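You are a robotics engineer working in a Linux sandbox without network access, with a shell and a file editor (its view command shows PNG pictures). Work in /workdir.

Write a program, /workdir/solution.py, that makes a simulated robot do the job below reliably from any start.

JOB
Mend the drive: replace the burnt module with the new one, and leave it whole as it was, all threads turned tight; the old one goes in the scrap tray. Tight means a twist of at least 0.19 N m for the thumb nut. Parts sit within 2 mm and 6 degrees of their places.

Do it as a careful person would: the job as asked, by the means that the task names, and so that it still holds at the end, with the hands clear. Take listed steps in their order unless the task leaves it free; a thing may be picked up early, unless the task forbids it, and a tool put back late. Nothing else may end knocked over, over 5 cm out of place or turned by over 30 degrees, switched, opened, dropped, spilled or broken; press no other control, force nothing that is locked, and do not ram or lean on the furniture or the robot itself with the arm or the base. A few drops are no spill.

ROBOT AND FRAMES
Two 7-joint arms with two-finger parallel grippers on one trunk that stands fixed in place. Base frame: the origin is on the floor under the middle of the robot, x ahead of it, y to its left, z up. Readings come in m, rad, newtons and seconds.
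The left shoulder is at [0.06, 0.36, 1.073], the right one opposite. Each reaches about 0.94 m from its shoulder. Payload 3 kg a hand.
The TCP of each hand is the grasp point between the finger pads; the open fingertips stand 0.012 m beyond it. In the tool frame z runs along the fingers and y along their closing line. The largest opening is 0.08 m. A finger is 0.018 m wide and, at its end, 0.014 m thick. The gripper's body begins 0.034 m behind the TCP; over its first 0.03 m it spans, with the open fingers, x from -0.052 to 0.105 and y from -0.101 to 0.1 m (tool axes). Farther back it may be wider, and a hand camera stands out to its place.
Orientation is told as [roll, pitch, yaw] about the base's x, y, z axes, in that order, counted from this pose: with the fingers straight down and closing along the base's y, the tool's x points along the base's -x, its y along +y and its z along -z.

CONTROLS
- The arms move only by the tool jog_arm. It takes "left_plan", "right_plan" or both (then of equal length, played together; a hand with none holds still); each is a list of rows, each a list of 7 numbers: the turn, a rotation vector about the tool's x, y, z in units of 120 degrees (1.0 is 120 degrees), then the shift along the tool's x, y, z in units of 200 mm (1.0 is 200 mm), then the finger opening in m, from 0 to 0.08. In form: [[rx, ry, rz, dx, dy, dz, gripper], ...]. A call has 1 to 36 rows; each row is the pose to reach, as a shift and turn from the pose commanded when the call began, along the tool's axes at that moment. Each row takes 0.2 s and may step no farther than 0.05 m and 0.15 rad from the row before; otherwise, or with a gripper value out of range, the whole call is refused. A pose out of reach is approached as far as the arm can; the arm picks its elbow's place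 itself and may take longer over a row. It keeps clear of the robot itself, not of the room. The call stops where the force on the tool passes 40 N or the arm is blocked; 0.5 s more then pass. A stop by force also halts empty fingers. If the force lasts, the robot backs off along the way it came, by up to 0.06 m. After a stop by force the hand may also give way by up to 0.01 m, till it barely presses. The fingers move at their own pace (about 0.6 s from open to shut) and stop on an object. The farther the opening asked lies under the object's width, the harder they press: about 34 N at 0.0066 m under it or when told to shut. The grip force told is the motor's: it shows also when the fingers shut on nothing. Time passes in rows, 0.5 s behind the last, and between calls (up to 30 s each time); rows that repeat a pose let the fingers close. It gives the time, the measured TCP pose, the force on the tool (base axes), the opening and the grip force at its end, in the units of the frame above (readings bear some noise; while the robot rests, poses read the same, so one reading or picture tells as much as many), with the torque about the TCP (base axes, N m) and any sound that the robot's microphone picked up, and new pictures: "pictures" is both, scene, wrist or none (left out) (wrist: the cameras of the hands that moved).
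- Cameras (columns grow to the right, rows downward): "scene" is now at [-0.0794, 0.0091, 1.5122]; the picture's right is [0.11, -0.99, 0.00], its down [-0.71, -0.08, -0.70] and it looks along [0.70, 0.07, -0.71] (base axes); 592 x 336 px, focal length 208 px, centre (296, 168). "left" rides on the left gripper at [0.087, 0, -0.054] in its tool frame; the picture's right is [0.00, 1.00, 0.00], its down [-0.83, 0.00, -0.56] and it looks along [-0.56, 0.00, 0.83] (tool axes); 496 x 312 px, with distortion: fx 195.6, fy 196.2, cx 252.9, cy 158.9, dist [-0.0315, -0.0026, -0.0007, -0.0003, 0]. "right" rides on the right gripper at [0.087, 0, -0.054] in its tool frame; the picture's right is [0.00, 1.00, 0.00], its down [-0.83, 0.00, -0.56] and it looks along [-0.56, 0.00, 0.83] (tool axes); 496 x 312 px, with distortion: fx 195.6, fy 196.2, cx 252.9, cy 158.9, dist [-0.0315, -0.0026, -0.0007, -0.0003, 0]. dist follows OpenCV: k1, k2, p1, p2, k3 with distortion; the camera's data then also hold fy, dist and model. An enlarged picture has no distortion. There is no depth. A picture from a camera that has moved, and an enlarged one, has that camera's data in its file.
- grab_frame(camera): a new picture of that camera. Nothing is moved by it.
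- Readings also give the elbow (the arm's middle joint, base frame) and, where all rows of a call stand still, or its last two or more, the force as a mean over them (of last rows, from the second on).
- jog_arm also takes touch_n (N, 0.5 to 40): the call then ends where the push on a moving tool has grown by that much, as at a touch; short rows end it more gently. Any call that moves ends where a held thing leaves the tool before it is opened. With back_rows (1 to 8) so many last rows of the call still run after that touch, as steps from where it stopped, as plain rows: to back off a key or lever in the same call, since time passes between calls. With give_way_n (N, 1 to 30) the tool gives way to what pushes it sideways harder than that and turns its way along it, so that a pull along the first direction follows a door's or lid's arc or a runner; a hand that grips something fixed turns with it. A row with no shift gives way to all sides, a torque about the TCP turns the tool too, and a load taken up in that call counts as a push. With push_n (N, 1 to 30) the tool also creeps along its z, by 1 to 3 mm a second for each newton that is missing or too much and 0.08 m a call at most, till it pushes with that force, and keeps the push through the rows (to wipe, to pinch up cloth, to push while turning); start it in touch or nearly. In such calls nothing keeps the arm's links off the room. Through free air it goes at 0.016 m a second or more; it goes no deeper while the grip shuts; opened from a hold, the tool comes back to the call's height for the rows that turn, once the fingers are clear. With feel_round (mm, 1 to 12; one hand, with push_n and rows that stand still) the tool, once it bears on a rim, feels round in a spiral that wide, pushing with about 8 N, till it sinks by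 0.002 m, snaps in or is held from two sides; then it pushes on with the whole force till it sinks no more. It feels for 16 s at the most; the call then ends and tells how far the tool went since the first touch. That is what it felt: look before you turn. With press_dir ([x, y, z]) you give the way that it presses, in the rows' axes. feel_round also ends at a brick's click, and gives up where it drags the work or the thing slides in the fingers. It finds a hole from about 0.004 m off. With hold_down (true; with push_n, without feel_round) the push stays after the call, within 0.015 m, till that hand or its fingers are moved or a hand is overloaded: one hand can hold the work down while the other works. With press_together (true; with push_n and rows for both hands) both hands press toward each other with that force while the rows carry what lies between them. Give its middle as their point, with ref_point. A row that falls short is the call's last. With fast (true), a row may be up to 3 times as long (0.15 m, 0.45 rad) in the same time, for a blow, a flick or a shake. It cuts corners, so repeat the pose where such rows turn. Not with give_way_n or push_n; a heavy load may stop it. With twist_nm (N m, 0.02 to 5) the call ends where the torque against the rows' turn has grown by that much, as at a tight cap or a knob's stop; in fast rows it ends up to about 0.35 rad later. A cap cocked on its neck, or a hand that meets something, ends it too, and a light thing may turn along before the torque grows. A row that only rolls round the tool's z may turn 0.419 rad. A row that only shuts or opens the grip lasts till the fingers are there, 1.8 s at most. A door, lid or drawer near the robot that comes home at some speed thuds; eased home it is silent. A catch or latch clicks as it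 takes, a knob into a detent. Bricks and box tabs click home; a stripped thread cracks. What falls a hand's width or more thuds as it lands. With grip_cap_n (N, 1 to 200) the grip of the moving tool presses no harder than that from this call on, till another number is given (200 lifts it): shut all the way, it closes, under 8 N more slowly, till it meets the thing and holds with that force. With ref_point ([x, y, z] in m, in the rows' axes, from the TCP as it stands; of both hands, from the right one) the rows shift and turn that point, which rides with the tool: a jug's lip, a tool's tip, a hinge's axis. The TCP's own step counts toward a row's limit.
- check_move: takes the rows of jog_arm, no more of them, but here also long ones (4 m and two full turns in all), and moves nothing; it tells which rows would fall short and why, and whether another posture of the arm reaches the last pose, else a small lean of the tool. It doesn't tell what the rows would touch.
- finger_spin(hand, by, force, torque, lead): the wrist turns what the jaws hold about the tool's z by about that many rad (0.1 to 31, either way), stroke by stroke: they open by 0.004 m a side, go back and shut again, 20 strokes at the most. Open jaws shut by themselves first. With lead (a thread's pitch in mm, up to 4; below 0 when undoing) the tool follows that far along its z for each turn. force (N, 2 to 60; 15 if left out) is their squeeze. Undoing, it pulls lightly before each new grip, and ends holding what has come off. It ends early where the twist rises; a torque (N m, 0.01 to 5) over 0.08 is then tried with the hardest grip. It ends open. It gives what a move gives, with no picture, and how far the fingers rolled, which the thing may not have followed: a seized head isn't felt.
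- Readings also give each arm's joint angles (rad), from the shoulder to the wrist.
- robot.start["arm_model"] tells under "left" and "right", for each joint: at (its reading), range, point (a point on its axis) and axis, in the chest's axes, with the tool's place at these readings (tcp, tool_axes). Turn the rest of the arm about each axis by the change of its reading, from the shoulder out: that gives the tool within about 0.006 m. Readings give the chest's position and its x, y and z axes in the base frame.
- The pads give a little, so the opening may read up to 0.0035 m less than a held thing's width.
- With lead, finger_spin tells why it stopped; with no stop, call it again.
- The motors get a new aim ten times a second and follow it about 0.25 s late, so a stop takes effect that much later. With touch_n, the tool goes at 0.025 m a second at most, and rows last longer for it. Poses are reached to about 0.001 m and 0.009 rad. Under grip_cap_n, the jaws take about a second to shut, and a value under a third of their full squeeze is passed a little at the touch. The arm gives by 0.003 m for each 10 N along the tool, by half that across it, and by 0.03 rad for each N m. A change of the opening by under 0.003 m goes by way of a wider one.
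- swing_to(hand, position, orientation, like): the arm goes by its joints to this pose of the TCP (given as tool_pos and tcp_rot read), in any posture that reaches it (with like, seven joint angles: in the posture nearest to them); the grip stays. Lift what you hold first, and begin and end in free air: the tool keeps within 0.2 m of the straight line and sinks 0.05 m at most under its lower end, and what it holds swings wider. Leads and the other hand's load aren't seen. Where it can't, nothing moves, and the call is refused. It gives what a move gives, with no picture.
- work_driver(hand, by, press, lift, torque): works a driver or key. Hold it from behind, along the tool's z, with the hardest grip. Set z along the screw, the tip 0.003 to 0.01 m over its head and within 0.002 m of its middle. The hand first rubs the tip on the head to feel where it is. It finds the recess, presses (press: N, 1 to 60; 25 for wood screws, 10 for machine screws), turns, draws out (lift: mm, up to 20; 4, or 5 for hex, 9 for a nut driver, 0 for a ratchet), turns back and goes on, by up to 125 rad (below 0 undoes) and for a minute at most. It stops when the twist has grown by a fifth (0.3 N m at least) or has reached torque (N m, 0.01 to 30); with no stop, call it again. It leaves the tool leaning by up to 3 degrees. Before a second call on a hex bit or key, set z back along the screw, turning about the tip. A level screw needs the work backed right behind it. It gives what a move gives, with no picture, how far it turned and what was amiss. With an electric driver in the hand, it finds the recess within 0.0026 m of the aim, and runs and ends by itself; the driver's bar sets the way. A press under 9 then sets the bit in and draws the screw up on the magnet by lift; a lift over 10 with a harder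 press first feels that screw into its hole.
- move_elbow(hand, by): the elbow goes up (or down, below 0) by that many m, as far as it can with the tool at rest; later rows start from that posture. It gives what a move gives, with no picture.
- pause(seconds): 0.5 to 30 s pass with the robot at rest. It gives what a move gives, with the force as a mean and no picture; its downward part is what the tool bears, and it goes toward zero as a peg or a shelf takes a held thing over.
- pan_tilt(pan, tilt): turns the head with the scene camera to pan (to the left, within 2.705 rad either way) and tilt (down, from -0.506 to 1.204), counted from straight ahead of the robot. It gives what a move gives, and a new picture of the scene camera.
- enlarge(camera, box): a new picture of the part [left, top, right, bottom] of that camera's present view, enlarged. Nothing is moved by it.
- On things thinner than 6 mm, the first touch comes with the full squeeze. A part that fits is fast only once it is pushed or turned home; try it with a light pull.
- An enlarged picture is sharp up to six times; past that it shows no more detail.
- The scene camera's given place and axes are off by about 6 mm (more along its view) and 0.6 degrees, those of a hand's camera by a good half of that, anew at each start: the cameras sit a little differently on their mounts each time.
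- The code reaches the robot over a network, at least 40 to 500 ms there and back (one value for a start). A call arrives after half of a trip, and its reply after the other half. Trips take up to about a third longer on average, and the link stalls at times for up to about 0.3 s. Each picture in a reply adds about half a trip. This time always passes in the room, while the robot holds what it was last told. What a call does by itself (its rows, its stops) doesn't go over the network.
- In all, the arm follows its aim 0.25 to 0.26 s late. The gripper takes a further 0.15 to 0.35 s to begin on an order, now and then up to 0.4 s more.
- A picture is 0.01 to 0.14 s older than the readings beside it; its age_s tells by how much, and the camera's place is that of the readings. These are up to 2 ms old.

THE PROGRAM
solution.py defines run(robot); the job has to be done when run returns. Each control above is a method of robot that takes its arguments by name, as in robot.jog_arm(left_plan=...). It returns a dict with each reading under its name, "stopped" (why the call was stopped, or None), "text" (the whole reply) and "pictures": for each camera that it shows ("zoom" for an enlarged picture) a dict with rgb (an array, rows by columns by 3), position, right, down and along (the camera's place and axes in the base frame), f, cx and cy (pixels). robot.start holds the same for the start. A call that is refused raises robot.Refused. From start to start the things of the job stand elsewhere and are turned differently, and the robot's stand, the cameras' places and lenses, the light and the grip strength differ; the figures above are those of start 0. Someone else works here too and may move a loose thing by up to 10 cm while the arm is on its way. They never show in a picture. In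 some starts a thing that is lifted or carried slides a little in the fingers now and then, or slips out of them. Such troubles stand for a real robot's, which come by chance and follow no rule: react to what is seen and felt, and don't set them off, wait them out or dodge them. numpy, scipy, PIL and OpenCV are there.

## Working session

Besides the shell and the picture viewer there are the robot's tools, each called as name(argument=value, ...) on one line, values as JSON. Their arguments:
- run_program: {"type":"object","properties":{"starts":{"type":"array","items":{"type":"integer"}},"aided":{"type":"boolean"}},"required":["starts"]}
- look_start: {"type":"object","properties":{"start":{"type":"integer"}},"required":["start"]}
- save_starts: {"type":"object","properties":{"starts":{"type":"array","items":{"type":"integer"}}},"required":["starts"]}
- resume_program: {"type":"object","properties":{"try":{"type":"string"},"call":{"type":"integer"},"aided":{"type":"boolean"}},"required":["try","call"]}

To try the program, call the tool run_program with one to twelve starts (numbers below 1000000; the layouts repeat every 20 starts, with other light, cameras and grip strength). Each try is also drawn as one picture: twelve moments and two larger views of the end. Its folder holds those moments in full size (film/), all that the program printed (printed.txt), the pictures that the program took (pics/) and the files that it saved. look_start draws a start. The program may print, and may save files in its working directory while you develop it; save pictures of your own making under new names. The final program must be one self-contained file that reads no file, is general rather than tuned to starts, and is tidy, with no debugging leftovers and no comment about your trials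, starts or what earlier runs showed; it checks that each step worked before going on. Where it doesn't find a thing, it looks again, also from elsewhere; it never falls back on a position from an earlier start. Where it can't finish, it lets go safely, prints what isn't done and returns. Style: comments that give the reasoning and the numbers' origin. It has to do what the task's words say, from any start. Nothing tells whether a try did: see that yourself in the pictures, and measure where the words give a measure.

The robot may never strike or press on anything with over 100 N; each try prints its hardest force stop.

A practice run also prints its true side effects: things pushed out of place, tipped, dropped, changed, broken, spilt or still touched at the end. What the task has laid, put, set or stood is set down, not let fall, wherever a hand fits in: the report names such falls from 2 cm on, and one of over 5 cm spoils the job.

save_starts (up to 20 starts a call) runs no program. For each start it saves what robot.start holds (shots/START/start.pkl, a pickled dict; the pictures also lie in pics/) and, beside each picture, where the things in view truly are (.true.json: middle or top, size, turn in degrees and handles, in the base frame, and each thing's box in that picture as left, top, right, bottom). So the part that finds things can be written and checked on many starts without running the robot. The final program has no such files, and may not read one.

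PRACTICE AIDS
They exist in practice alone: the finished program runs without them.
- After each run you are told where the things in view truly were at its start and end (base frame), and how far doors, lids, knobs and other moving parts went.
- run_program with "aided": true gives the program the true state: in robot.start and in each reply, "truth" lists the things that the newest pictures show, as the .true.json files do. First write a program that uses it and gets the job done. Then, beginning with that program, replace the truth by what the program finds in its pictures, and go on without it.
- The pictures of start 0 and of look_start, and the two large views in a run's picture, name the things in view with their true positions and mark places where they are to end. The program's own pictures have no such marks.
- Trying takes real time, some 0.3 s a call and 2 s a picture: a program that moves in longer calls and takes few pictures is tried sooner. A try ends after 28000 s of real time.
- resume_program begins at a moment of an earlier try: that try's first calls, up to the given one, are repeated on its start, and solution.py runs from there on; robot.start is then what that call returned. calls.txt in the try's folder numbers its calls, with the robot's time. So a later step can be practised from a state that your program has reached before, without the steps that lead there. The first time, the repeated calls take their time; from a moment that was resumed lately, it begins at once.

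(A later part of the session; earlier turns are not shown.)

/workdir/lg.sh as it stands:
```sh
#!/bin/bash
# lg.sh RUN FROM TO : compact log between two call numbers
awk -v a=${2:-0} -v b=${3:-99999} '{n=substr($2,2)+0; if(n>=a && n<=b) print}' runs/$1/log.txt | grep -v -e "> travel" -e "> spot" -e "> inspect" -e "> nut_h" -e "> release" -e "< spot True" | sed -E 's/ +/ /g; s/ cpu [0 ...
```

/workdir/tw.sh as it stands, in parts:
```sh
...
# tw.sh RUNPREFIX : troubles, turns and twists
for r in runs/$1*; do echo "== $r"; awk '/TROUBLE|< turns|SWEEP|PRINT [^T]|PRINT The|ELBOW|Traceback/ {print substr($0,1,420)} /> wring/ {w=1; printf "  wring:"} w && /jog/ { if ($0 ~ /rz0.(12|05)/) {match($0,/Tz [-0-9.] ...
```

run_program(starts=[2,3,4,7,9,11,14,16,17,18,1,19], aided=true)

```text
start 2: the program ran to its end; ended at 1064 s after 530 calls; force stops 0; side effects: none; picture: runs/042_start2/film.png
truly, at the start (base frame, m): motor drive middle [0.66, 0.194, 0.787], turned -119.0 degrees; new module middle [0.415, 0.03, 0.755], turned -27.0 degrees; drive heat sink middle [0.66, 0.193, 0.786], turned -119.0 degrees; drive fan middle [0.66, 0.193, 0.805], turned -119.0 degrees; finger guard middle [0.66, 0.194, 0.818], turned -119.0 degrees; thumb nut middle [0.677, 0.225, 0.83], turned -119.0 degrees; thumb nut middle [0.643, 0.162, 0.83], turned -119.0 degrees; scrap tray top [0.53, -0.049, 0.744], turned -135.0 degrees; spares plate middle [0.415, 0.03, 0.744], turned -117.0 degrees; scrap tray middle [0.53, -0.049, 0.752], turned -135.0 degrees
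truly, at the end (base frame, m): motor drive middle [0.656, 0.194, 0.787], turned -117.0 degrees; drive heat sink middle [0.656, 0.194, 0.786], turned -117.0 degrees; drive fan middle [0.656, 0.194, 0.805], turned -117.0 degrees; finger guard middle [0.656, 0.194, 0.818], turned -117.0 degrees; thumb nut middle [0.672, 0.226, 0.83], turned 0.0 degrees; thumb nut middle [0.64, 0.162, 0.83], turned -33.0 degrees; burnt module middle [0.531, -0.05, 0.751], turned 28.0 degrees; scrap tray top [0.53, -0.05, 0.744], turned -135.0 degrees; spares plate middle [0.415, 0.03, 0.744], turned -117.0 degrees; scrap tray middle [0.53, -0.05, 0.752], turned -135.0 degrees
Trying again, as the finger guard slipped out of the fingers.
Trying again, as the arm was stopped: the pose is out of reach.
Trying again, as the finger guard slipped out of the fingers.
The drive is mended, both nuts are tight and the burnt module lies in the scrap tray.

start 3: the program ran to its end; ended at 922 s after 493 calls; force stops 0; side effects: none; picture: runs/042_start3/film.png
truly, at the start (base frame, m): motor drive middle [0.768, 0.138, 0.787], turned -129.0 degrees; new module middle [0.445, 0.008, 0.755], turned -60.0 degrees; drive heat sink middle [0.768, 0.138, 0.786], turned -129.0 degrees; drive fan middle [0.768, 0.138, 0.805], turned -129.0 degrees; finger guard middle [0.768, 0.138, 0.818], turned -129.0 degrees; thumb nut middle [0.791, 0.166, 0.83], turned -129.0 degrees; thumb nut middle [0.746, 0.11, 0.83], turned -129.0 degrees; scrap tray top [0.558, -0.093, 0.744], turned 166.0 degrees; scrap tray middle [0.558, -0.093, 0.752], turned 166.0 degrees; spares plate middle [0.445, 0.008, 0.744], turned -150.0 degrees; motor drive leaflet middle [0.798, -0.119,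 0.873], turned -135.0 degrees
truly, at the end (base frame, m): motor drive middle [0.765, 0.138, 0.787], turned -128.0 degrees; drive heat sink middle [0.764, 0.138, 0.786], turned -128.0 degrees; drive fan middle [0.764, 0.138, 0.805], turned -128.0 degrees; finger guard middle [0.764, 0.138, 0.818], turned -128.0 degrees; thumb nut middle [0.787, 0.167, 0.83], turned 91.0 degrees; thumb nut middle [0.742, 0.11, 0.83], turned -37.0 degrees; burnt module middle [0.559, -0.094, 0.751], turned 167.0 degrees; scrap tray top [0.558, -0.093, 0.744], turned 166.0 degrees; spares plate middle [0.445, 0.008, 0.744], turned -150.0 degrees; placer nozzle middle [0.868, 0.371, 0.769], turned -135.0 degrees; mini reel middle [0.919, 0.285, 0.793], turned -135.0 degrees
Trying again, as the heat sink slipped out of the fingers.
Trying again, as the first nut slipped out of the fingers.
The drive is mended, both nuts are tight and the burnt module lies in the scrap tray.

start 4: the program ran to its end; ended at 990 s after 455 calls; force stops 0; side effects: none; picture: runs/042_start4/film.png
truly, at the start (base frame, m): motor drive middle [0.663, 0.245, 0.787], turned -129.0 degrees; new module middle [0.35, 0.107, 0.755], turned -57.0 degrees; drive heat sink middle [0.663, 0.245, 0.786], turned -129.0 degrees; drive fan middle [0.663, 0.245, 0.805], turned -129.0 degrees; finger guard middle [0.663, 0.245, 0.818], turned -129.0 degrees; thumb nut middle [0.686, 0.273, 0.83], turned -129.0 degrees; thumb nut middle [0.64, 0.217, 0.83], turned -129.0 degrees; scrap tray top [0.575, -0.011, 0.744], turned -77.0 degrees; spares plate middle [0.35, 0.107, 0.744], turned -147.0 degrees; scrap tray middle [0.575, -0.011, 0.752], turned -77.0 degrees
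truly, at the end (base frame, m): motor drive middle [0.662, 0.247, 0.787], turned -128.0 degrees; drive heat sink middle [0.662, 0.247, 0.786], turned -128.0 degrees; drive fan middle [0.662, 0.246, 0.805], turned -128.0 degrees; finger guard middle [0.662, 0.247, 0.818], turned -128.0 degrees; thumb nut middle [0.684, 0.275, 0.83], turned 7.0 degrees; thumb nut middle [0.64, 0.218, 0.83], turned -112.0 degrees; burnt module middle [0.573, -0.008, 0.751], turned -78.0 degrees; scrap tray top [0.575, -0.011, 0.744], turned -77.0 degrees; spares plate middle [0.35, 0.107, 0.744], turned -147.0 degrees; scrap tray middle [0.575, -0.011, 0.752], turned -77.0 degrees
Trying again, as the heat sink slipped out of the fingers.
The drive is mended, both nuts are tight and the burnt module lies in the scrap tray.

start 7: the program ran to its end; ended at 1187 s after 596 calls; force stops 0; side effects: none; picture: runs/042_start7/film.png
truly, at the start (base frame, m): motor drive middle [0.64, 0.216, 0.787], turned -133.0 degrees; new module middle [0.394, 0.021, 0.755], turned -50.0 degrees; drive heat sink middle [0.641, 0.216, 0.786], turned -133.0 degrees; drive fan middle [0.641, 0.216, 0.805], turned -133.0 degrees; finger guard middle [0.64, 0.216, 0.818], turned -133.0 degrees; thumb nut middle [0.665, 0.242, 0.83], turned -133.0 degrees; thumb nut middle [0.616, 0.19, 0.83], turned -133.0 degrees; scrap tray top [0.527, -0.084, 0.744], turned -148.0 degrees; motor drive leaflet middle [0.808, -0.059, 0.873], turned -134.0 degrees; scrap tray middle [0.527, -0.084, 0.752], turned -148.0 degrees
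truly, at the end (base frame, m): motor drive middle [0.63, 0.22, 0.787], turned -136.0 degrees; drive heat sink middle [0.63, 0.219, 0.786], turned -137.0 degrees; drive fan middle [0.63, 0.219, 0.805], turned 44.0 degrees; finger guard middle [0.63, 0.219, 0.818], turned -137.0 degrees; thumb nut middle [0.656, 0.244, 0.83], turned 93.0 degrees; thumb nut middle [0.604, 0.195, 0.83], turned 107.0 degrees; burnt module middle [0.527, -0.085, 0.751], turned -148.0 degrees; scrap tray top [0.527, -0.084, 0.744], turned -148.0 degrees; spares plate middle [0.394, 0.021, 0.744], turned -140.0 degrees
Trying again, as the fan slipped out of the fingers.
Trying again, as the arm was stopped: the pose is out of reach.
Trying again, as the arm was stopped: the pose is out of reach.
Trying again, as the first nut slipped out of the fingers.
The drive is mended, both nuts are tight and the burnt module lies in the scrap tray.

start 9: the program ran to its end; ended at 1036 s after 584 calls; force stops 0; side effects: none; picture: runs/042_start9/film.png
truly, at the start (base frame, m): motor drive middle [0.703, 0.079, 0.787], turned -150.0 degrees; new module middle [0.437, -0.018, 0.755], turned -57.0 degrees; drive heat sink middle [0.703, 0.079, 0.786], turned -150.0 degrees; drive fan middle [0.703, 0.079, 0.805], turned -150.0 degrees; finger guard middle [0.703, 0.079, 0.818], turned -150.0 degrees; thumb nut middle [0.734, 0.097, 0.83], turned -150.0 degrees; thumb nut middle [0.672, 0.06, 0.83], turned -150.0 degrees; scrap tray top [0.546, -0.086, 0.744], turned 171.0 degrees; motor drive leaflet middle [0.747, -0.146, 0.873], turned -135.0 degrees; scrap tray middle [0.546, -0.086, 0.752], turned 171.0 degrees; placer nozzle middle [0.868, 0.371, 0.769],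 turned -135.0 degrees; mini reel middle [0.919, 0.285, 0.793], turned -135.0 degrees; spares plate middle [0.437, -0.018, 0.744], turned -147.0 degrees; mini reel middle [0.943, 0.309, 0.793], turned -135.0 degrees; placer nozzle middle [0.904, 0.408, 0.769], turned -135.0 degrees; reel stand middle [0.933, 0.343, 0.751], turned -135.0 degrees
truly, at the end (base frame, m): motor drive middle [0.699, 0.084, 0.787], turned -153.0 degrees; new module middle [0.699, 0.084, 0.767], turned -153.0 degrees; drive heat sink middle [0.699, 0.084, 0.786], turned -153.0 degrees; drive fan middle [0.698, 0.084, 0.805], turned -153.0 degrees; finger guard middle [0.698, 0.084, 0.818], turned -153.0 degrees; thumb nut middle [0.731, 0.1, 0.83], turned -54.0 degrees; thumb nut middle [0.666, 0.068, 0.83], turned 8.0 degrees; burnt module middle [0.546, -0.086, 0.751], turned 171.0 degrees; scrap tray top [0.546, -0.086, 0.744], turned 171.0 degrees; spares plate middle [0.437, -0.018, 0.744], turned -147.0 degrees; scrap tray middle [0.546, -0.086, 0.752], turned 171.0 degrees
Trying again, as the first nut slipped out of the fingers.
Trying again, as the second nut slipped out of the fingers.
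The drive is mended, both nuts are tight and the burnt module lies in the scrap tray.

start 11: the program ran to its end; ended at 1475 s after 740 calls; force stops 0; side effects: none; picture: runs/042_start11/film.png
truly, at the start (base frame, m): motor drive middle [0.597, 0.07, 0.787], turned -163.0 degrees; new module middle [0.355, -0.074, 0.755], turned -54.0 degrees; drive heat sink middle [0.597, 0.07, 0.786], turned -163.0 degrees; drive fan middle [0.597, 0.07, 0.805], turned -163.0 degrees; finger guard middle [0.597, 0.07, 0.818], turned -163.0 degrees; thumb nut middle [0.632, 0.081, 0.83], turned -163.0 degrees; thumb nut middle [0.563, 0.059, 0.83], turned -163.0 degrees; scrap tray top [0.561, -0.139, 0.744], turned -13.0 degrees; scrap tray middle [0.561, -0.139, 0.752], turned -13.0 degrees; spares plate middle [0.355, -0.074, 0.744], turned -144.0 degrees; motor drive leaflet middle [0.832, -0.15, 0.873], turned -133.0 degrees
truly, at the end (base frame, m): motor drive middle [0.597, 0.073, 0.787], turned -161.0 degrees; drive heat sink middle [0.597, 0.073, 0.786], turned -161.0 degrees; drive fan middle [0.597, 0.073, 0.805], turned -161.0 degrees; finger guard middle [0.597, 0.073, 0.818], turned -161.0 degrees; thumb nut middle [0.631, 0.085, 0.83], turned -125.0 degrees; thumb nut middle [0.563, 0.061, 0.83], turned 130.0 degrees; burnt module middle [0.561, -0.141, 0.751], turned 167.0 degrees; scrap tray top [0.561, -0.139, 0.744], turned -13.0 degrees; spares plate middle [0.355, -0.074, 0.744], turned -144.0 degrees
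Trying again, as the first nut slipped out of the fingers.
Trying again, as the second nut slipped out of the fingers.
Trying again, as the second nut slipped out of the fingers.
Trying again, as the second nut slipped out of the fingers.
Trying again, as the second nut can't be stood up.
Trying again, as the second nut slipped out of the fingers.
The drive is mended, both nuts are tight and the burnt module lies in the scrap tray.

start 14: the program ran to its end; ended at 1731 s after 614 calls; force stops 0; side effects: none; picture: runs/042_start14/film.png
truly, at the start (base frame, m): motor drive middle [0.765, 0.198, 0.787], turned -125.0 degrees; new module middle [0.481, 0.014, 0.755], turned -54.0 degrees; drive heat sink middle [0.765, 0.198, 0.786], turned -125.0 degrees; drive fan middle [0.765, 0.198, 0.805], turned -125.0 degrees; finger guard middle [0.765, 0.198, 0.818], turned -125.0 degrees; thumb nut middle [0.786, 0.227, 0.83], turned -125.0 degrees; thumb nut middle [0.745, 0.168, 0.83], turned -125.0 degrees; scrap tray top [0.677, -0.028, 0.744], turned -62.0 degrees; spares plate middle [0.481, 0.014, 0.744], turned -144.0 degrees; scrap tray middle [0.677, -0.028, 0.752], turned -62.0 degrees
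truly, at the end (base frame, m): motor drive middle [0.765, 0.198, 0.787], turned -125.0 degrees; drive heat sink middle [0.765, 0.198, 0.786], turned 55.0 degrees; drive fan middle [0.582, 0.14, 0.747], turned 179.0 degrees; finger guard middle [0.552, -0.08, 0.765], turned 22.0 degrees; thumb nut middle [0.808, 0.329, 0.747], turned 100.0 degrees; thumb nut middle [0.67, 0.1, 0.747], turned 100.0 degrees; burnt module middle [0.678, -0.028, 0.751], turned -77.0 degrees; scrap tray top [0.677, -0.028, 0.744], turned -63.0 degrees; spares plate middle [0.482, 0.015, 0.744], turned -144.0 degrees; scrap tray middle [0.677, -0.028, 0.752], turned -63.0 degrees
Trying again, as the heat sink slipped out of the fingers.
Trying again, as the heat sink slipped out of the fingers.
Trying again, as the finger guard slipped out of the fingers.
Trying again, as the finger guard slipped out of the fingers.
Trying again, as something is in the way under the finger guard.
Trying again, as something is in the way under the finger guard.
Trying again, as something is in the way under the finger guard.
Trying again, as something is in the way under the finger guard.
Trying again, as something is in the way under the finger guard.
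Stopped, as the finger guard can't be stood up. Not done: fit the finger guard; screw the first nut on; screw the second nut on; tighten the second nut; tighten the first nut; slide the drive back; check the drive

start 16: the program ran to its end; ended at 1005 s after 544 calls; force stops 0; side effects: none; picture: runs/042_start16/film.png
truly, at the start (base frame, m): motor drive middle [0.691, 0.11, 0.787], turned -145.0 degrees; new module middle [0.382, 0.084, 0.755], turned -56.0 degrees; drive heat sink middle [0.691, 0.109, 0.786], turned -145.0 degrees; drive fan middle [0.691, 0.109, 0.805], turned -145.0 degrees; finger guard middle [0.691, 0.11, 0.818], turned -145.0 degrees; thumb nut middle [0.72, 0.13, 0.83], turned -145.0 degrees; thumb nut middle [0.661, 0.089, 0.83], turned -145.0 degrees; scrap tray top [0.497, 0.192, 0.744], turned -52.0 degrees; spares plate middle [0.382, 0.084, 0.744], turned -146.0 degrees; motor drive leaflet middle [0.798, -0.049, 0.873], turned -135.0 degrees; scrap tray middle [0.497, 0.192, 0.752], turned -52.0 degrees
truly, at the end (base frame, m): motor drive middle [0.687, 0.109, 0.787], turned -145.0 degrees; drive heat sink middle [0.687, 0.109, 0.786], turned -145.0 degrees; drive fan middle [0.687, 0.109, 0.805], turned -145.0 degrees; finger guard middle [0.687, 0.108, 0.818], turned -145.0 degrees; thumb nut middle [0.717, 0.129, 0.83], turned 66.0 degrees; thumb nut middle [0.658, 0.088, 0.83], turned 144.0 degrees; burnt module middle [0.498, 0.189, 0.751], turned 128.0 degrees; scrap tray top [0.497, 0.192, 0.744], turned -52.0 degrees; scrap tray middle [0.497, 0.192, 0.752], turned -52.0 degrees; spares plate middle [0.382, 0.084, 0.744], turned -146.0 degrees; motor drive leaflet middle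 [0.798, -0.049, 0.873], turned -135.0 degrees
Trying again, as the finger guard slipped out of the fingers.
Trying again, as the finger guard slipped out of the fingers.
Trying again, as the first nut slipped out of the fingers.
The drive is mended, both nuts are tight and the burnt module lies in the scrap tray.

start 17: the program ran to its end; ended at 913 s after 466 calls; force stops 0; side effects: none; picture: runs/042_start17/film.png
truly, at the start (base frame, m): motor drive middle [0.681, 0.119, 0.787], turned -80.0 degrees; new module middle [0.448, -0.036, 0.755], turned -42.0 degrees; drive heat sink middle [0.681, 0.119, 0.786], turned -80.0 degrees; drive fan middle [0.681, 0.119, 0.805], turned -80.0 degrees; finger guard middle [0.681, 0.119, 0.818], turned -80.0 degrees; thumb nut middle [0.675, 0.154, 0.83], turned -80.0 degrees; thumb nut middle [0.687, 0.083, 0.83], turned -80.0 degrees; scrap tray top [0.636, -0.156, 0.744], turned -135.0 degrees; scrap tray middle [0.636, -0.156, 0.752], turned -135.0 degrees; spares plate middle [0.448, -0.036, 0.744], turned -132.0 degrees
truly, at the end (base frame, m): motor drive middle [0.675, 0.12, 0.787], turned -84.0 degrees; drive heat sink middle [0.675, 0.119, 0.786], turned -84.0 degrees; drive fan middle [0.675, 0.12, 0.805], turned 96.0 degrees; finger guard middle [0.675, 0.119, 0.818], turned -84.0 degrees; thumb nut middle [0.671, 0.155, 0.83], turned 42.0 degrees; thumb nut middle [0.678, 0.084, 0.83], turned -128.0 degrees; burnt module middle [0.638, -0.156, 0.751], turned -134.0 degrees; scrap tray top [0.636, -0.156, 0.744], turned -135.0 degrees; spares plate middle [0.448, -0.036, 0.744], turned -132.0 degrees
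The drive is mended, both nuts are tight and the burnt module lies in the scrap tray.

start 18: the program ran to its end; ended at 1307 s after 585 calls; force stops 0; side effects: none; picture: runs/042_start18/film.png
truly, at the start (base frame, m): motor drive middle [0.681, 0.115, 0.787], turned -172.0 degrees; new module middle [0.545, 0.027, 0.755], turned -48.0 degrees; drive heat sink middle [0.681, 0.115, 0.786], turned -172.0 degrees; drive fan middle [0.681, 0.115, 0.805], turned -172.0 degrees; finger guard middle [0.681, 0.115, 0.818], turned -172.0 degrees; thumb nut middle [0.717, 0.12, 0.83], turned -172.0 degrees; thumb nut middle [0.645, 0.11, 0.83], turned -172.0 degrees; scrap tray top [0.53, -0.12, 0.744], turned -135.0 degrees; scrap tray middle [0.53, -0.12, 0.752], turned -135.0 degrees; motor drive leaflet middle [0.785, -0.111, 0.873], turned -136.0 degrees; spares plate middle [0.545, 0.027, 0.744], turned -138.0 degrees; placer nozzle middle [0.868, 0.371, 0.769], turned -135.0 degrees; mini reel middle [0.919, 0.285, 0.793], turned -135.0 degrees
truly, at the end (base frame, m): motor drive middle [0.691, 0.092, 0.787], turned -128.0 degrees; drive heat sink middle [0.69, 0.092, 0.786], turned -128.0 degrees; drive fan middle [0.691, 0.092, 0.805], turned -128.0 degrees; finger guard middle [0.691, 0.092, 0.818], turned -128.0 degrees; thumb nut middle [0.71, -0.037, 0.752], turned -101.0 degrees; thumb nut middle [0.668, 0.064, 0.83], turned -78.0 degrees; burnt module middle [0.53, -0.12, 0.751], turned -149.0 degrees; scrap tray top [0.53, -0.12, 0.744], turned -135.0 degrees; spares plate middle [0.545, 0.027, 0.744], turned -138.0 degrees; scrap tray middle [0.53, -0.12, 0.752], turned -135.0 degrees; motor drive leaflet middle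 [0.785, -0.111, 0.873], turned -136.0 degrees
Trying again, as the second nut doesn't come off.
Trying again, as the fan slipped out of the fingers.
Trying again, as the first nut slipped out of the fingers.
Trying again, as the second nut slipped out of the fingers.
Trying again, as the second nut doesn't come free.
Trying again, as there is no room for the fingers round the second nut.
Trying again, as there is no room for the fingers round the second nut.
Trying again, as there is no room for the fingers round the second nut.
Trying again, as there is no room for the fingers round the second nut.
Trying again, as there is no room for the fingers round the second nut.
Stopped, as there is no room for the fingers round the second nut. Not done: screw the second nut on; tighten the second nut; tighten the first nut; slide the drive back; check the drive

start 1: the program ran to its end; ended at 969 s after 489 calls; force stops 0; side effects: none; picture: runs/042_start1/film.png
truly, at the start (base frame, m): motor drive middle [0.649, 0.241, 0.787], turned -163.0 degrees; new module middle [0.38, 0.078, 0.755], turned -38.0 degrees; drive heat sink middle [0.649, 0.24, 0.786], turned -163.0 degrees; drive fan middle [0.649, 0.24, 0.805], turned -163.0 degrees; finger guard middle [0.649, 0.241, 0.818], turned -163.0 degrees; thumb nut middle [0.683, 0.251, 0.83], turned -163.0 degrees; thumb nut middle [0.615, 0.23, 0.83], turned -163.0 degrees; scrap tray top [0.617, 0.023, 0.744], turned -25.0 degrees; motor drive leaflet middle [0.798, -0.049, 0.873], turned -135.0 degrees; scrap tray middle [0.617, 0.023, 0.752], turned -25.0 degrees; spares plate middle [0.38, 0.078, 0.744], turned -128.0 degrees
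truly, at the end (base frame, m): motor drive middle [0.649, 0.242, 0.787], turned -162.0 degrees; new module middle [0.649, 0.242, 0.767], turned -162.0 degrees; drive heat sink middle [0.649, 0.242, 0.786], turned -162.0 degrees; drive fan middle [0.649, 0.242, 0.805], turned -162.0 degrees; finger guard middle [0.648, 0.242, 0.818], turned -162.0 degrees; thumb nut middle [0.683, 0.253, 0.83], turned -37.0 degrees; thumb nut middle [0.614, 0.23, 0.83], turned -115.0 degrees; burnt module middle [0.617, 0.024, 0.751], turned 156.0 degrees; scrap tray top [0.617, 0.023, 0.744], turned -25.0 degrees; spares plate middle [0.38, 0.078, 0.744], turned -128.0 degrees; scrap tray middle [0.617, 0.023, 0.752], turned -25.0 degrees
Trying again, as the heat sink slipped out of the fingers.
Trying again, as the finger guard slipped out of the fingers.
The drive is mended, both nuts are tight and the burnt module lies in the scrap tray.

start 19: the program ran to its end; ended at 1616 s after 787 calls; force stops 0; side effects: none; picture: runs/042_start19/film.png
truly, at the start (base frame, m): motor drive middle [0.774, 0.066, 0.787], turned -161.0 degrees; new module middle [0.467, -0.109, 0.755], turned -41.0 degrees; drive heat sink middle [0.774, 0.065, 0.786], turned -161.0 degrees; drive fan middle [0.774, 0.065, 0.805], turned -161.0 degrees; finger guard middle [0.774, 0.066, 0.818], turned -161.0 degrees; thumb nut middle [0.808, 0.077, 0.83], turned -161.0 degrees; thumb nut middle [0.74, 0.054, 0.83], turned -161.0 degrees; scrap tray top [0.701, -0.124, 0.744], turned 22.0 degrees; spares plate middle [0.467, -0.109, 0.744], turned -131.0 degrees; scrap tray middle [0.701, -0.124, 0.752], turned 22.0 degrees
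truly, at the end (base frame, m): motor drive middle [0.801, 0.044, 0.787], turned -71.0 degrees; drive heat sink middle [0.801, 0.044, 0.786], turned -71.0 degrees; drive fan middle [0.801, 0.044, 0.805], turned -71.0 degrees; finger guard middle [0.801, 0.044, 0.818], turned 109.0 degrees; thumb nut middle [0.789, 0.078, 0.83], turned -104.0 degrees; thumb nut middle [0.812, 0.01, 0.83], turned -130.0 degrees; burnt module middle [0.698, -0.123, 0.751], turned -157.0 degrees; scrap tray top [0.701, -0.124, 0.744], turned 22.0 degrees; spares plate middle [0.467, -0.109, 0.744], turned -131.0 degrees
Trying again, as the second nut doesn't come off.
Trying again, as the fingers met something on the way to the heat sink.
Trying again, as the new module slipped out of the fingers.
Trying again, as the heat sink has slid in the fingers.
Trying again, as the finger guard slipped out of the fingers.
Trying again, as the finger guard slipped out of the fingers.
Trying again, as the second nut slipped out of the fingers.
The drive is mended, both nuts are tight and the burnt module lies in the scrap tray.
```

```bash
cd /workdir; for s in 18 19; do echo == $s; grep -n -e TROUBLE -e INJECT -e PLAN -e "> unscrew" runs/042_start$s/log.txt | sed -E 's/ +/ /g' | cut -c1-150 | head -8; done; ./lg.sh 042_start18 10 105 | cut -c1-170
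```

```text
== 18
3: 2.3 #1 PLAN {'drop': {'first nut': (0.5, 1), 'second nut': (0.3, 2), 'fan': (0.3, 1)}, 'move': ['new module', 'scrap tray']}
41: 50.4 #12 > unscrew first nut
96: 150.6 #49 > unscrew second nut
156: 305.2 #100 !! TROUBLE the second nut doesn't come off
161: 308.3 #102 > unscrew second nut
277: 410.1 #155 INJECT drop fan (703.3 181.3 836.7 y-128.0 t0.2)
280: 413.3 #157 !! TROUBLE the fan slipped out of the fingers
432: 585.6 #225 INJECT move scrap tray 0.039 (499.5 -95.6 740.0 y45.9 t0.0)
== 19
3: 2.0 #1 PLAN {'drop': {'finger guard': (0.3, 2), 'heat sink': (0.3, 2)}, 'move': ['first nut', 'fan']}
40: 45.5 #12 > unscrew first nut
114: 155.2 #60 > unscrew second nut
175: 298.3 #112 !! TROUBLE the second nut doesn't come off
180: 300.9 #114 > unscrew second nut
359: 484.4 #212 !! TROUBLE the fingers met something on the way to the heat sink
482: 616.0 #269 !! TROUBLE the new module slipped out of the fingers
598: 714.3 #325 !! TROUBLE the heat sink has slid in the fingers
50.4 #11 jog n16 rz1.70 d [-19.4 27.8 -9.] g80.0 -> [678.7 97.9 890.] j7 -2.70 gap 80.1 F [-0.3, 1.4, 0.9] Tz -0.02 
50.4 #12 match m019_12_drive 0.72 n1187 e17.8 (680.7 116.4 742.6 y-171.9 t0.1) ERR [-0.3 1.5 2.6] y0.1 tilt 0
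50.4 #12 match m020_12_drive 0.73 n1227 e18.4 (682.5 113.8 742.0 y-171.9 t0.4) ERR [1.5 -0.8 2.] y0.1 tilt 0
50.4 #12 match m021_12_drive 0.74 n1224 e19.0 (680.4 113.1 742.5 y-171.9 t0.1) ERR [-0.7 -2. 2.5] y0.1 tilt 0
50.4 #12 < mount [-1.9 -1.2 2.] [0.02 0.05 0.07] (680.7 114.7 740.0 y-171.9 t0.0) ERR [-0.3 -0.3 0.] y0.1 tilt 0
50.4 #12 match m022_12_scrap_tray 0.70 n161 e6.3 (529.7 -120.0 740.0 y44.4 t0.0) ERR [-0.3 0. 0.5] y-0.6 tilt 0
50.4 #12 match m023_12_scrap_tray 0.67 n191 e6.5 (530.0 -119.1 740.0 y45.4 t0.0) ERR [-0. 0.9 0.5] y0.4 tilt 0
50.4 #12 > unscrew first nut
50.4 #12 > straddle first nut
56.8 #13 jog n2 rz-0.04 d [-35.3 -2.3 10.9] g60.0 -> [645.8 109.8 878.7] j7 -2.65 gap 60.2 F [-0.2, 0.7, 0.2] Tz 0.0 
56.8 #14 match m024_14_drive 0.71 n1070 e16.6 (680.7 114.7 740.0 y-172.0 t0.0) ERR [-0.3 -0.3 0.] y0.0 tilt 0
56.8 #14 match m025_14_first_nut 0.59 n84 e3.6 (645.0 109.8 822.9 y-149.5 t0.1) ERR [0. -0.2 0.4] y-22.5 tilt 0
56.8 #14 < nut_height -9.372046382682964e-05 (645.0 109.7 822.9 y-149.5 t0.0) ERR [0. -0.3 0.4] y-22.5 tilt 0
60.0 #15 jog n1 rz-0.00 d [-0.2 -0.2 23.7] g38.0 -> [646.3 111.4 855.3] j7 -2.63 gap 38.1 F [0.6, -0.3, 0.4] Tz 0.01 
61.1 #16 jog n1 rz0.01 d [-0.8 1.9 0.4] g38.0 -> [645.5 109.2 854.3] j7 -2.63 gap 38.1 F [-0.8, 1.0, 0.0] Tz 0.0 
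62.2 #17 jog n1 rz-0.00 d [-0.6 -0.4 -0.6] g38.0 -> [644.5 109.3 854.2] j7 -2.63 gap 38.1 F [0.3, 0.5, 0.0] Tz 0.0 
63.2 #18 jog n1 rz-0.00 d [0.4 -0.6 -0.7] g38.0 -> [644.4 110.2 855.3] j7 -2.63 gap 38.1 F [0.3, -0.1, 0.0] Tz -0.03 
65.2 #19 jog n5 rz-0.00 d [0.7 0.3 16.4] g38.0 {'touch_n': 10} -> [645.4 108.5 839.6] j7 -2.62 gap 38.1 F [0.2, -0.2, 0.3] Tz 0.0 
66.3 #20 jog n1 rz-0.00 d [-0.7 -1.1 0.7] g38.0 -> [645.4 110.4 838.3] j7 -2.61 gap 38.1 F [0.8, 0.1, -1.0] Tz 0.01 
67.3 #21 jog n1 rz0.01 d [-0.2 0.7 -0.6] g38.0 -> [644.5 109. 839.3] j7 -2.62 gap 38.1 F [0.1, 0.7, -0.5] Tz -0.03 
68.3 #22 jog n1 rz-0.00 d [0.3 -0.8 0.4] g38.0 -> [645.7 109.5 839.5] j7 -2.63 gap 38.1 F [-0.7, 0.3, 0.3] Tz 0.01 
68.3 #22 < straddle True (645.0 109.7 822.9 y-149.5 t0.0) ERR [0. -0.3 0.4] y-22.5 tilt 0
69.7 #23 jog n1 rz0.00 d [0. 0. 0.] g20.5 -> [645.7 109.8 839.1] j7 -2.63 gap 23.7 F [-0.3, -0.6, 0.9] Tz 0.0 
73.3 #24 jog n13 rz-4.71 d [-0. -0. -0.7] g0.0 -> [645.3 109.6 839.8] j7 1.60 gap 23.3 F [-1.6, -1.7, -0.3] Tz -0.05 
77.0 #25 jog n13 rz4.71 d [0. 0. 0.] g35.0 -> [644.9 109.7 839.2] j7 -2.63 gap 35.2 F [0.7, 0.0, -0.9] Tz 0.0 
80.7 #26 jog n13 rz-4.71 d [-0. -0. -0.7] g20.5 -> [645.5 110.4 840.5] j7 1.60 gap 23.9 F [2.4, 1.1, -0.4] Tz 0.04 
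84.3 #27 jog n13 rz4.71 d [0. 0. 0.] g35.0 -> [645.8 110.5 841.3] j7 -2.64 gap 34.5 F [-0.8, 0.4, 0.1] Tz 0.02 
88.1 #28 jog n13 rz-4.71 d [-0. -0. -0.7] g20.5 -> [645.1 109.9 841.9] j7 1.61 gap 23.8 F [-1.5, -0.2, 0.2] Tz 0.01 
92.0 #29 jog n13 rz4.71 d [0. 0. 0.] g35.0 -> [644. 109.8 841.4] j7 -2.63 gap 34.9 F [-0.4, 0.7, 1.2] Tz 0.05 
95.9 #30 jog n13 rz-4.71 d [-0. -0. -0.7] g20.5 -> [645.2 110.7 841.8] j7 1.61 gap 23.6 F [3.0, 2.0, 0.5] Tz -0.03 
99.8 #31 jog n13 rz4.71 d [0. 0. 0.] g35.0 -> [645.5 110.6 841.1] j7 -2.63 gap 34.9 F [0.0, 0.7, 0.8] Tz -0.01 
103.8 #32 jog n13 rz-4.71 d [-0. -0. -0.7] g20.5 -> [645.1 110.1 842.3] j7 1.61 gap 23.7 F [-0.4, -0.1, 0.1] Tz 0.0 
107.7 #33 jog n13 rz4.71 d [0. 0. 0.] g35.0 -> [645.3 109.8 842.5] j7 -2.63 gap 34.6 F [0.3, -0.4, -0.4] Tz 0.01 
111.6 #34 jog n13 rz-4.71 d [-0. -0. -0.7] g20.5 -> [644.9 110.1 842.8] j7 1.61 gap 23.6 F [-1.0, 2.8, -0.1] Tz 0.01 
115.2 #35 jog n13 rz4.71 d [0. 0. 0.] g35.0 -> [644.6 110.6 843.] j7 -2.63 gap 34.8 F [-0.1, 0.1, -0.1] Tz 0.0 
119.1 #36 jog n13 rz-4.71 d [-0. -0. -0.7] g20.5 -> [645. 110.7 843.9] j7 1.61 gap 23.7 F [-0.8, 2.8, 0.0] Tz 0.01 
122.9 #37 jog n13 rz4.71 d [0. 0. 0.] g35.0 -> [644.6 110.1 844.3] j7 -2.63 gap 35.1 F [0.0, 0.7, 0.2] Tz -0.02 
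126.8 #38 jog n13 rz-4.71 d [-0. -0. -0.7] g20.5 -> [645.4 110.5 845.2] j7 1.61 gap 24.0 F [-0.2, 1.4, 2.2] Tz -0.02 
130.7 #39 jog n13 rz4.71 d [0. 0. 0.] g35.0 -> [644.7 110.1 844.8] j7 -2.63 gap 35.0 F [-0.3, 0.2, 0.1] Tz -0.02 
134.7 #40 jog n13 rz-4.71 d [-0. -0. -0.7] g20.5 -> [645.1 111. 844.8] j7 1.61 gap 23.8 F [0.1, -0.1, -0.7] Tz 0.02 
136.7 #41 jog n6 rz0.00 d [0. 0. -5.] g20.5 {'touch_n': 3.5} -> [645.2 110.2 849.4] j7 1.61 gap 23.8 F [0.0, -0.6, -1.2] Tz 0.01 
137.9 #42 jog n1 rz0.00 d [0. 0. 0.] g0.0 -> [645.3 109.4 849.3] j7 1.61 gap 22.9 F [-0.2, 0.0, -0.4] Tz 0.0 
137.9 #42 > lift
139.6 #43 jog n4 rz0.00 d [0.1 0.1 -17.2] g0.0 {'touch_n': 8} -> [645.4 109.6 867.2] j7 1.62 gap 22.9 F [-0.5, -1.0, -0.5] Tz 0.0 
139.6 #44 match m026_44_first_nut 0.68 n73 e4.1 (645.0 109.6 851.5 y75.3 t0.2) ERR [-0. 0.6 0.] y22.3 tilt 0
139.6 #44 < held True first nut tool off grip [-0. 0.1 0.3] [-0. 0.4 -0.] ERR [-0. 0.6 0.] y22.3 tilt 0
139.6 #44 > park
143.5 #45 jog n10 rz0.00 d [-103.4 42.2 93.2] g0.0 -> [629.1 221.3 774.2] j7 1.39 gap 22.9 F [0.1, -0.8, -0.1] Tz -0.01 
143.5 #46 match m027_46_first_nut 0.61 n66 e3.3 (628.5 219.3 759.2 y75.4 t2.7) ERR [-0.5 -1.3 0.7] y22.4 tilt 1
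143.5 #46 < held True first nut tool off grip [-1.4 0.1 1.3] [-0.1 -2. 0.] ERR [-0.5 -1.3 0.7] y22.4 tilt 1
143.5 #46 > set_down
147.4 #47 jog n12 rz0.00 d [-0.6 -1.3 23.1] g0.0 {'touch_n': 5} -> [631.3 219.9 755.7] j7 1.43 gap 22.9 F [-0.3, 0.2, 0.7] Tz 0.01 TOUCH12ged by as muc 
148.9 #48 jog n1 rz0.00 d [0. 0. 0.] g33.9 -> [631.3 219.8 755.7] j7 1.44 gap 34.3 F [0.2, 0.2, 0.2] Tz -0.01 
150.6 #49 jog n4 rz0.00 d [-1.2 0.1 -30.] g33.9 -> [630.6 220.5 786.5] j7 1.44 gap 34.3 F [-0.4, 0.8, 0.9] Tz 0.01 
150.6 #49 > unscrew second nut
150.6 #49 > straddle second nut
156.6 #50 jog n26 rz2.92 d [44.7 -67.6 -77.8] g60.0 -> [684.7 158.3 863.1] j7 -1.13 gap 60.6 F [0.0, 0.8, 1.2] Tz 0.03 
160.7 #51 jog n16 rz1.79 d [-37.6 32.9 -15.6] g60.0 -> [716.3 120.5 877.9] j7 -2.74 gap 60.6 F [-0.7, -0.7, 0.1] Tz -0.04 
160.7 #52 match m028_52_drive 0.71 n1217 e17.7 (679.7 114.8 740.0 y-172.2 t0.0) ERR [-1.3 -0.2 0.] y-0.2 tilt 0
160.7 #52 match m029_52_second_nut 0.62 n91 e4.0 (715.4 119.8 822.3 y-149.7 t0.4) ERR [-0.5 -0.2 -0.2] y22.3 tilt 0
160.7 #52 < nut_height -0.0006525362187117523 (715.4 119.7 822.3 y-149.7 t0.0) ERR [-0.6 -0.3 -0.2] y22.3 tilt 0
164.0 #53 jog n1 rz0.01 d [-0.4 0.3 23.6] g38.0 -> [714.8 119.7 855.6] j7 -2.73 gap 38.4 F [0.2, 0.1, -0.3] Tz -0.02 
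165.0 #54 jog n1 rz-0.00 d [0.5 -0.2 1.3] g38.0 -> [715.5 119.6 854.3] j7 -2.73 gap 38.4 F [0.5, 1.0, 0.1] Tz 0.02 
166.7 #55 jog n4 rz-0.00 d [-0.2 -0.1 16.] g38.0 {'touch_n': 10} -> [716.1 120. 838.4] j7 -2.72 gap 38.4 F [0.3, -0.6, 0.8] Tz 0.01 
167.8 #56 jog n1 rz0.00 d [-0.6 0.5 0.1] g38.0 -> [714.8 119.8 837.9] j7 -2.73 gap 38.4 F [0.2, -1.6, 0.0] Tz -0.01 
168.8 #57 jog n1 rz-0.00 d [0.6 -0.1 -0.4] g38.0 -> [715.9 119.5 838.] j7 -2.73 gap 38.4 F [-0.5, 0.3, -0.3] Tz -0.03 
168.8 #57 < straddle True (715.4 119.7 822.3 y-149.7 t0.0) ERR [-0.6 -0.3 -0.2] y22.3 tilt 0
170.3 #58 jog n1 rz0.00 d [0. 0. 0.] g20.5 -> [716.3 120. 838.3] j7 -2.73 gap 23.6 F [1.8, 2.3, -0.6] Tz 0.01 
173.9 #59 jog n13 rz-4.71 d [-0. -0. -0.7] g0.0 -> [716.5 120.2 839.1] j7 1.54 gap 23.4 F [2.9, 2.0, 0.9] Tz 0.0 
177.7 #60 jog n13 rz4.71 d [0. 0. 0.] g35.0 -> [714.6 119.2 839.1] j7 -2.73 gap 35.4 F [-0.4, -0.3, 1.2] Tz 0.01 
181.5 #61 jog n13 rz-4.71 d [-0. -0. -0.7] g20.5 -> [716.7 122.3 839.6] j7 1.55 gap 23.7 F [-0.8, 4.5, 1.0] Tz 0.0 
186.3 #62 jog n13 rz4.71 d [0. 0. 0.] g35.0 -> [715.8 120. 839.4] j7 -2.72 gap 34.8 F [0.8, -0.1, -0.2] Tz 0.04 
190.0 #63 jog n13 rz-4.71 d [-0. -0. -0.7] g20.5 -> [716.9 121.1 839.9] j7 1.55 gap 23.7 F [5.2, 2.5, 0.0] Tz -0.02 
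194.4 #64 jog n13 rz4.71 d [0. 0. 0.] g35.0 -> [715.6 119.8 839.9] j7 -2.72 gap 34.8 F [-0.2, 0.7, -0.2] Tz 0.0 
198.2 #65 jog n13 rz-4.71 d [-0. -0. -0.7] g20.5 -> [716.7 121.6 840.7] j7 1.55 gap 23.6 F [0.2, 5.1, 1.0] Tz 0.05 
202.5 #66 jog n13 rz4.71 d [0. 0. 0.] g35.0 -> [714.8 119.2 841.8] j7 -2.72 gap 35.1 F [-0.8, 0.3, 0.6] Tz 0.03 
206.2 #67 jog n13 rz-4.71 d [-0. -0. -0.7] g20.5 -> [716.7 121.1 842.2] j7 1.56 gap 23.5 F [-0.5, 4.9, 2.5] Tz -0.01 
210.3 #68 jog n13 rz4.71 d [0. 0. 0.] g35.0 -> [716. 119.7 842.2] j7 -2.73 gap 34.7 F [-0.4, -0.1, -0.2] Tz 0.03 
214.2 #69 jog n13 rz-4.71 d [-0. -0. -0.7] g20.5 -> [717. 120.9 843.] j7 1.55 gap 23.5 F [5.1, 2.4, 0.1] Tz 0.02 
218.3 #70 jog n13 rz4.71 d [0. 0. 0.] g35.0 -> [715.6 119.3 842.7] j7 -2.73 gap 34.7 F [0.5, -0.4, 0.0] Tz -0.01 
222.2 #71 jog n13 rz-4.71 d [-0. -0. -0.7] g20.5 -> [717.2 121.1 843.1] j7 1.55 gap 24.0 F [4.4, 1.9, -0.3] Tz 0.0 
226.3 #72 jog n13 rz4.71 d [0. 0. 0.] g35.0 -> [716.2 119.8 842.5] j7 -2.73 gap 34.6 F [0.4, -0.1, -0.4] Tz 0.02 
230.2 #73 jog n13 rz-4.71 d [-0. -0. -0.7] g20.5 -> [716.6 121.8 843.4] j7 1.55 gap 23.8 F [0.6, 5.0, -0.1] Tz 0.02 
234.5 #74 jog n13 rz4.71 d [0. 0. 0.] g35.0 -> [716.4 118.8 844.5] j7 -2.73 gap 34.6 F [0.1, 0.1, 0.6] Tz 0.04 
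238.4 #75 jog n13 rz-4.71 d [-0. -0. -0.7] g20.5 -> [716.7 120.5 844.2] j7 1.55 gap 23.8 F [3.3, 3.1, -0.5] Tz -0.01 
242.0 #76 jog n13 rz4.71 d [0. 0. 0.] g35.0 -> [715.4 118.8 844.] j7 -2.73 gap 34.6 F [-1.4, -0.5, 0.6] Tz 0.03 
246.0 #77 jog n13 rz-4.71 d [-0. -0. -0.7] g20.5 -> [717.1 120.8 845.2] j7 1.55 gap 23.8 F [5.2, 3.1, 0.0] Tz 0.02 
247.8 #78 jog n6 rz-0.00 d [-0. -0. -5.] g20.5 {'touch_n': 3.5} -> [716.9 120.1 846.3] j7 1.55 gap 23.8 F [0.7, 0.2, 0.1] Tz -0.01 TOUCH4ged by as much 
248.9 #79 jog n1 rz-0.01 d [-0.7 -0. 1.1] g20.5 -> [716.6 120.6 845.5] j7 1.55 gap 23.8 F [3.6, 2.2, 0.2] Tz 0.03 
252.6 #80 jog n13 rz4.71 d [0. 0. 0.] g35.0 -> [716.5 119.8 845.4] j7 -2.73 gap 34.5 F [0.1, 0.3, -0.2] Tz 0.03 
256.3 #81 jog n13 rz-4.71 d [-0. -0. -0.7] g20.5 -> [716.7 120.6 846.9] j7 1.56 gap 23.7 F [3.8, 0.4, 0.1] Tz 0.02 
258.2 #82 jog n6 rz0.00 d [0. -0. -5.] g20.5 {'touch_n': 3.5} -> [716.5 120.5 848.2] j7 1.56 gap 23.7 F [-0.4, 0.0, -0.4] Tz 0.0 TOUCH5ged by as much 
259.3 #83 jog n1 rz-0.00 d [-0.1 -0.2 1.3] g20.5 -> [716.4 120.6 847.8] j7 1.56 gap 23.7 F [3.6, 0.2, 0.5] Tz 0.0 
263.0 #84 jog n13 rz4.71 d [0. 0. 0.] g35.0 -> [715.7 119.6 846.] j7 -2.72 gap 34.5 F [0.0, -0.1, 1.5] Tz 0.03 
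266.6 #85 jog n13 rz-4.71 d [-0. -0. -0.7] g20.5 -> [716.5 120.8 847.2] j7 1.57 gap 23.7 F [3.2, 0.3, -0.7] Tz -0.02 
268.6 #86 jog n6 rz0.00 d [-0. -0. -5.] g20.5 {'touch_n': 3.5} -> [716.4 120.5 849.2] j7 1.57 gap 23.7 F [-0.6, 0.1, -0.7] Tz 0.0 TOUCH6ged by as much 
269.7 #87 jog n1 rz-0.01 d [-0.3 -0. 2.] g20.5 -> [716.6 120.5 847.6] j7 1.57 gap 23.7 F [1.0, 0.1, -0.9] Tz -0.01 
273.5 #88 jog n13 rz4.71 d [0. 0. 0.] g35.0 -> [716.2 120.4 847.3] j7 -2.71 gap 34.5 F [0.4, 0.1, -0.8] Tz -0.01 
277.3 #89 jog n13 rz-4.71 d [-0. -0. -0.7] g20.5 -> [716. 120. 848.6] j7 1.57 gap 23.6 F [3.6, -0.3, 0.5] Tz -0.02 
278.9 #90 jog n6 rz0.00 d [0. -0. -5.] g20.5 {'touch_n': 3.5} -> [716. 120.1 848.6] j7 1.57 gap 23.6 F [0.3, 1.5, -0.7] Tz 0.0 TOUCH4ged by as much 
279.9 #91 jog n1 rz0.00 d [0.1 -0. 0.] g20.5 -> [716. 120.1 848.6] j7 1.57 gap 23.6 F [1.5, -3.2, 0.4] Tz 0.05 
283.8 #92 jog n13 rz4.71 d [0. 0. 0.] g35.0 -> [716.4 119.6 848.6] j7 -2.71 gap 34.7 F [-1.3, -0.3, -0.6] Tz 0.0 
287.8 #93 jog n13 rz-4.71 d [-0. -0. -0.7] g20.5 -> [714.3 120.7 848.5] j7 1.58 gap 24.3 F [-3.5, 1.8, 0.6] Tz 0.01 
289.3 #94 jog n6 rz-0.00 d [-0. -0. -5.] g20.5 {'touch_n': 3.5} -> [714.4 120.5 848.5] j7 1.58 gap 23.8 F [-4.3, 1.1, -0.1] Tz -0.01 TOUCH3ged by as much 
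290.4 #95 jog n1 rz-0.00 d [-0.2 0.1 0.] g20.5 -> [714.4 120.5 848.5] j7 1.58 gap 23.8 F [-4.2, 0.8, -0.3] Tz -0.01 
294.6 #96 jog n13 rz4.71 d [0. 0. 0.] g35.0 -> [715.3 120.6 848.2] j7 -2.71 gap 34.9 F [0.5, 0.0, -0.1] Tz 0.04 
298.5 #97 jog n13 rz-4.71 d [-0. -0. -0.7] g20.5 -> [715.4 120.4 848.7] j7 1.58 gap 24.5 F [-0.7, 0.2, -0.1] Tz 0.01 
299.9 #98 jog n6 rz-0.00 d [-0. -0. -5.] g20.5 {'touch_n': 3.5} -> [715.4 120.4 848.7] j7 1.57 gap 24.5 F [-0.7, 0.6, -0.3] Tz 0.04 TOUCH3ged by as much 
301.0 #99 jog n1 rz-0.00 d [0. 0. 0.] g20.5 -> [715.4 120.4 848.7] j7 1.57 gap 24.5 F [-0.8, -0.3, 0.1] Tz 0.05 
305.2 #100 jog n13 rz4.71 d [0. 0. 0.] g35.0 -> [715.4 120.5 848.1] j7 -2.71 gap 35.3 F [0.0, -0.2, -0.1] Tz -0.01 
305.2 #100 !! TROUBLE the second nut doesn't come off
305.2 #100 PRINT Trying again, as the second nut doesn't come off.
305.2 #100 > recover
306.6 #101 jog n1 rz0.00 d [0. 0. 0.] g45.3 -> [715.5 120.4 848.9] j7 -2.70 gap 45.2 F [-0.1, -0.9, -1.1] Tz 0.01 
308.3 #102 jog n4 rz0.00 d [0.1 0. -30.] g45.3 -> [715.8 120.1 879.] j7 -2.72 gap 45.2 F [-0.2, 0.1, -0.1] Tz 0.0 
308.3 #102 > unscrew second nut
308.3 #102 > straddle second nut
309.6 #103 jog n2 rz0.03 d [-0.3 0.5 0.7] g60.0 -> [715.8 119.9 878.6] j7 -2.73 gap 60.3 F [-1.4, -0.7, 0.3] Tz 0.02 
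309.6 #104 match m030_104_drive 0.62 n1259 e14.7 (680.4 113.3 740.0 y-165.6 t0.0) ERR [-0.6 -0.7 0.] y0.4 tilt 0
309.6 #104 match m031_104_drive 0.61 n1259 e14.7 (680.4 113.3 740.0 y-165.6 t0.0) ERR [-0.6 -0.7 0.] y0.4 tilt 0
309.6 #104 match m032_104_second_nut 0.60 n87 e3.7 (715.2 122.5 828.2 y-143.1 t0.2) ERR [-0.8 -0.5 -0.3] y19.9 tilt 0
309.6 #104 < nut_height 0.005239592292976325 (715.2 122.5 828.2 y-143.1 t0.0) ERR [-0.8 -0.5 -0.3] y19.9 tilt 0
314.0 #105 jog n1 rz-0.11 d [-1.1 -2.5 18.3] g38.0 -> [714.6 122.3 859.9] j7 -2.62 gap 38.7 F [0.3, 0.2, -0.7] Tz -0.02 
```

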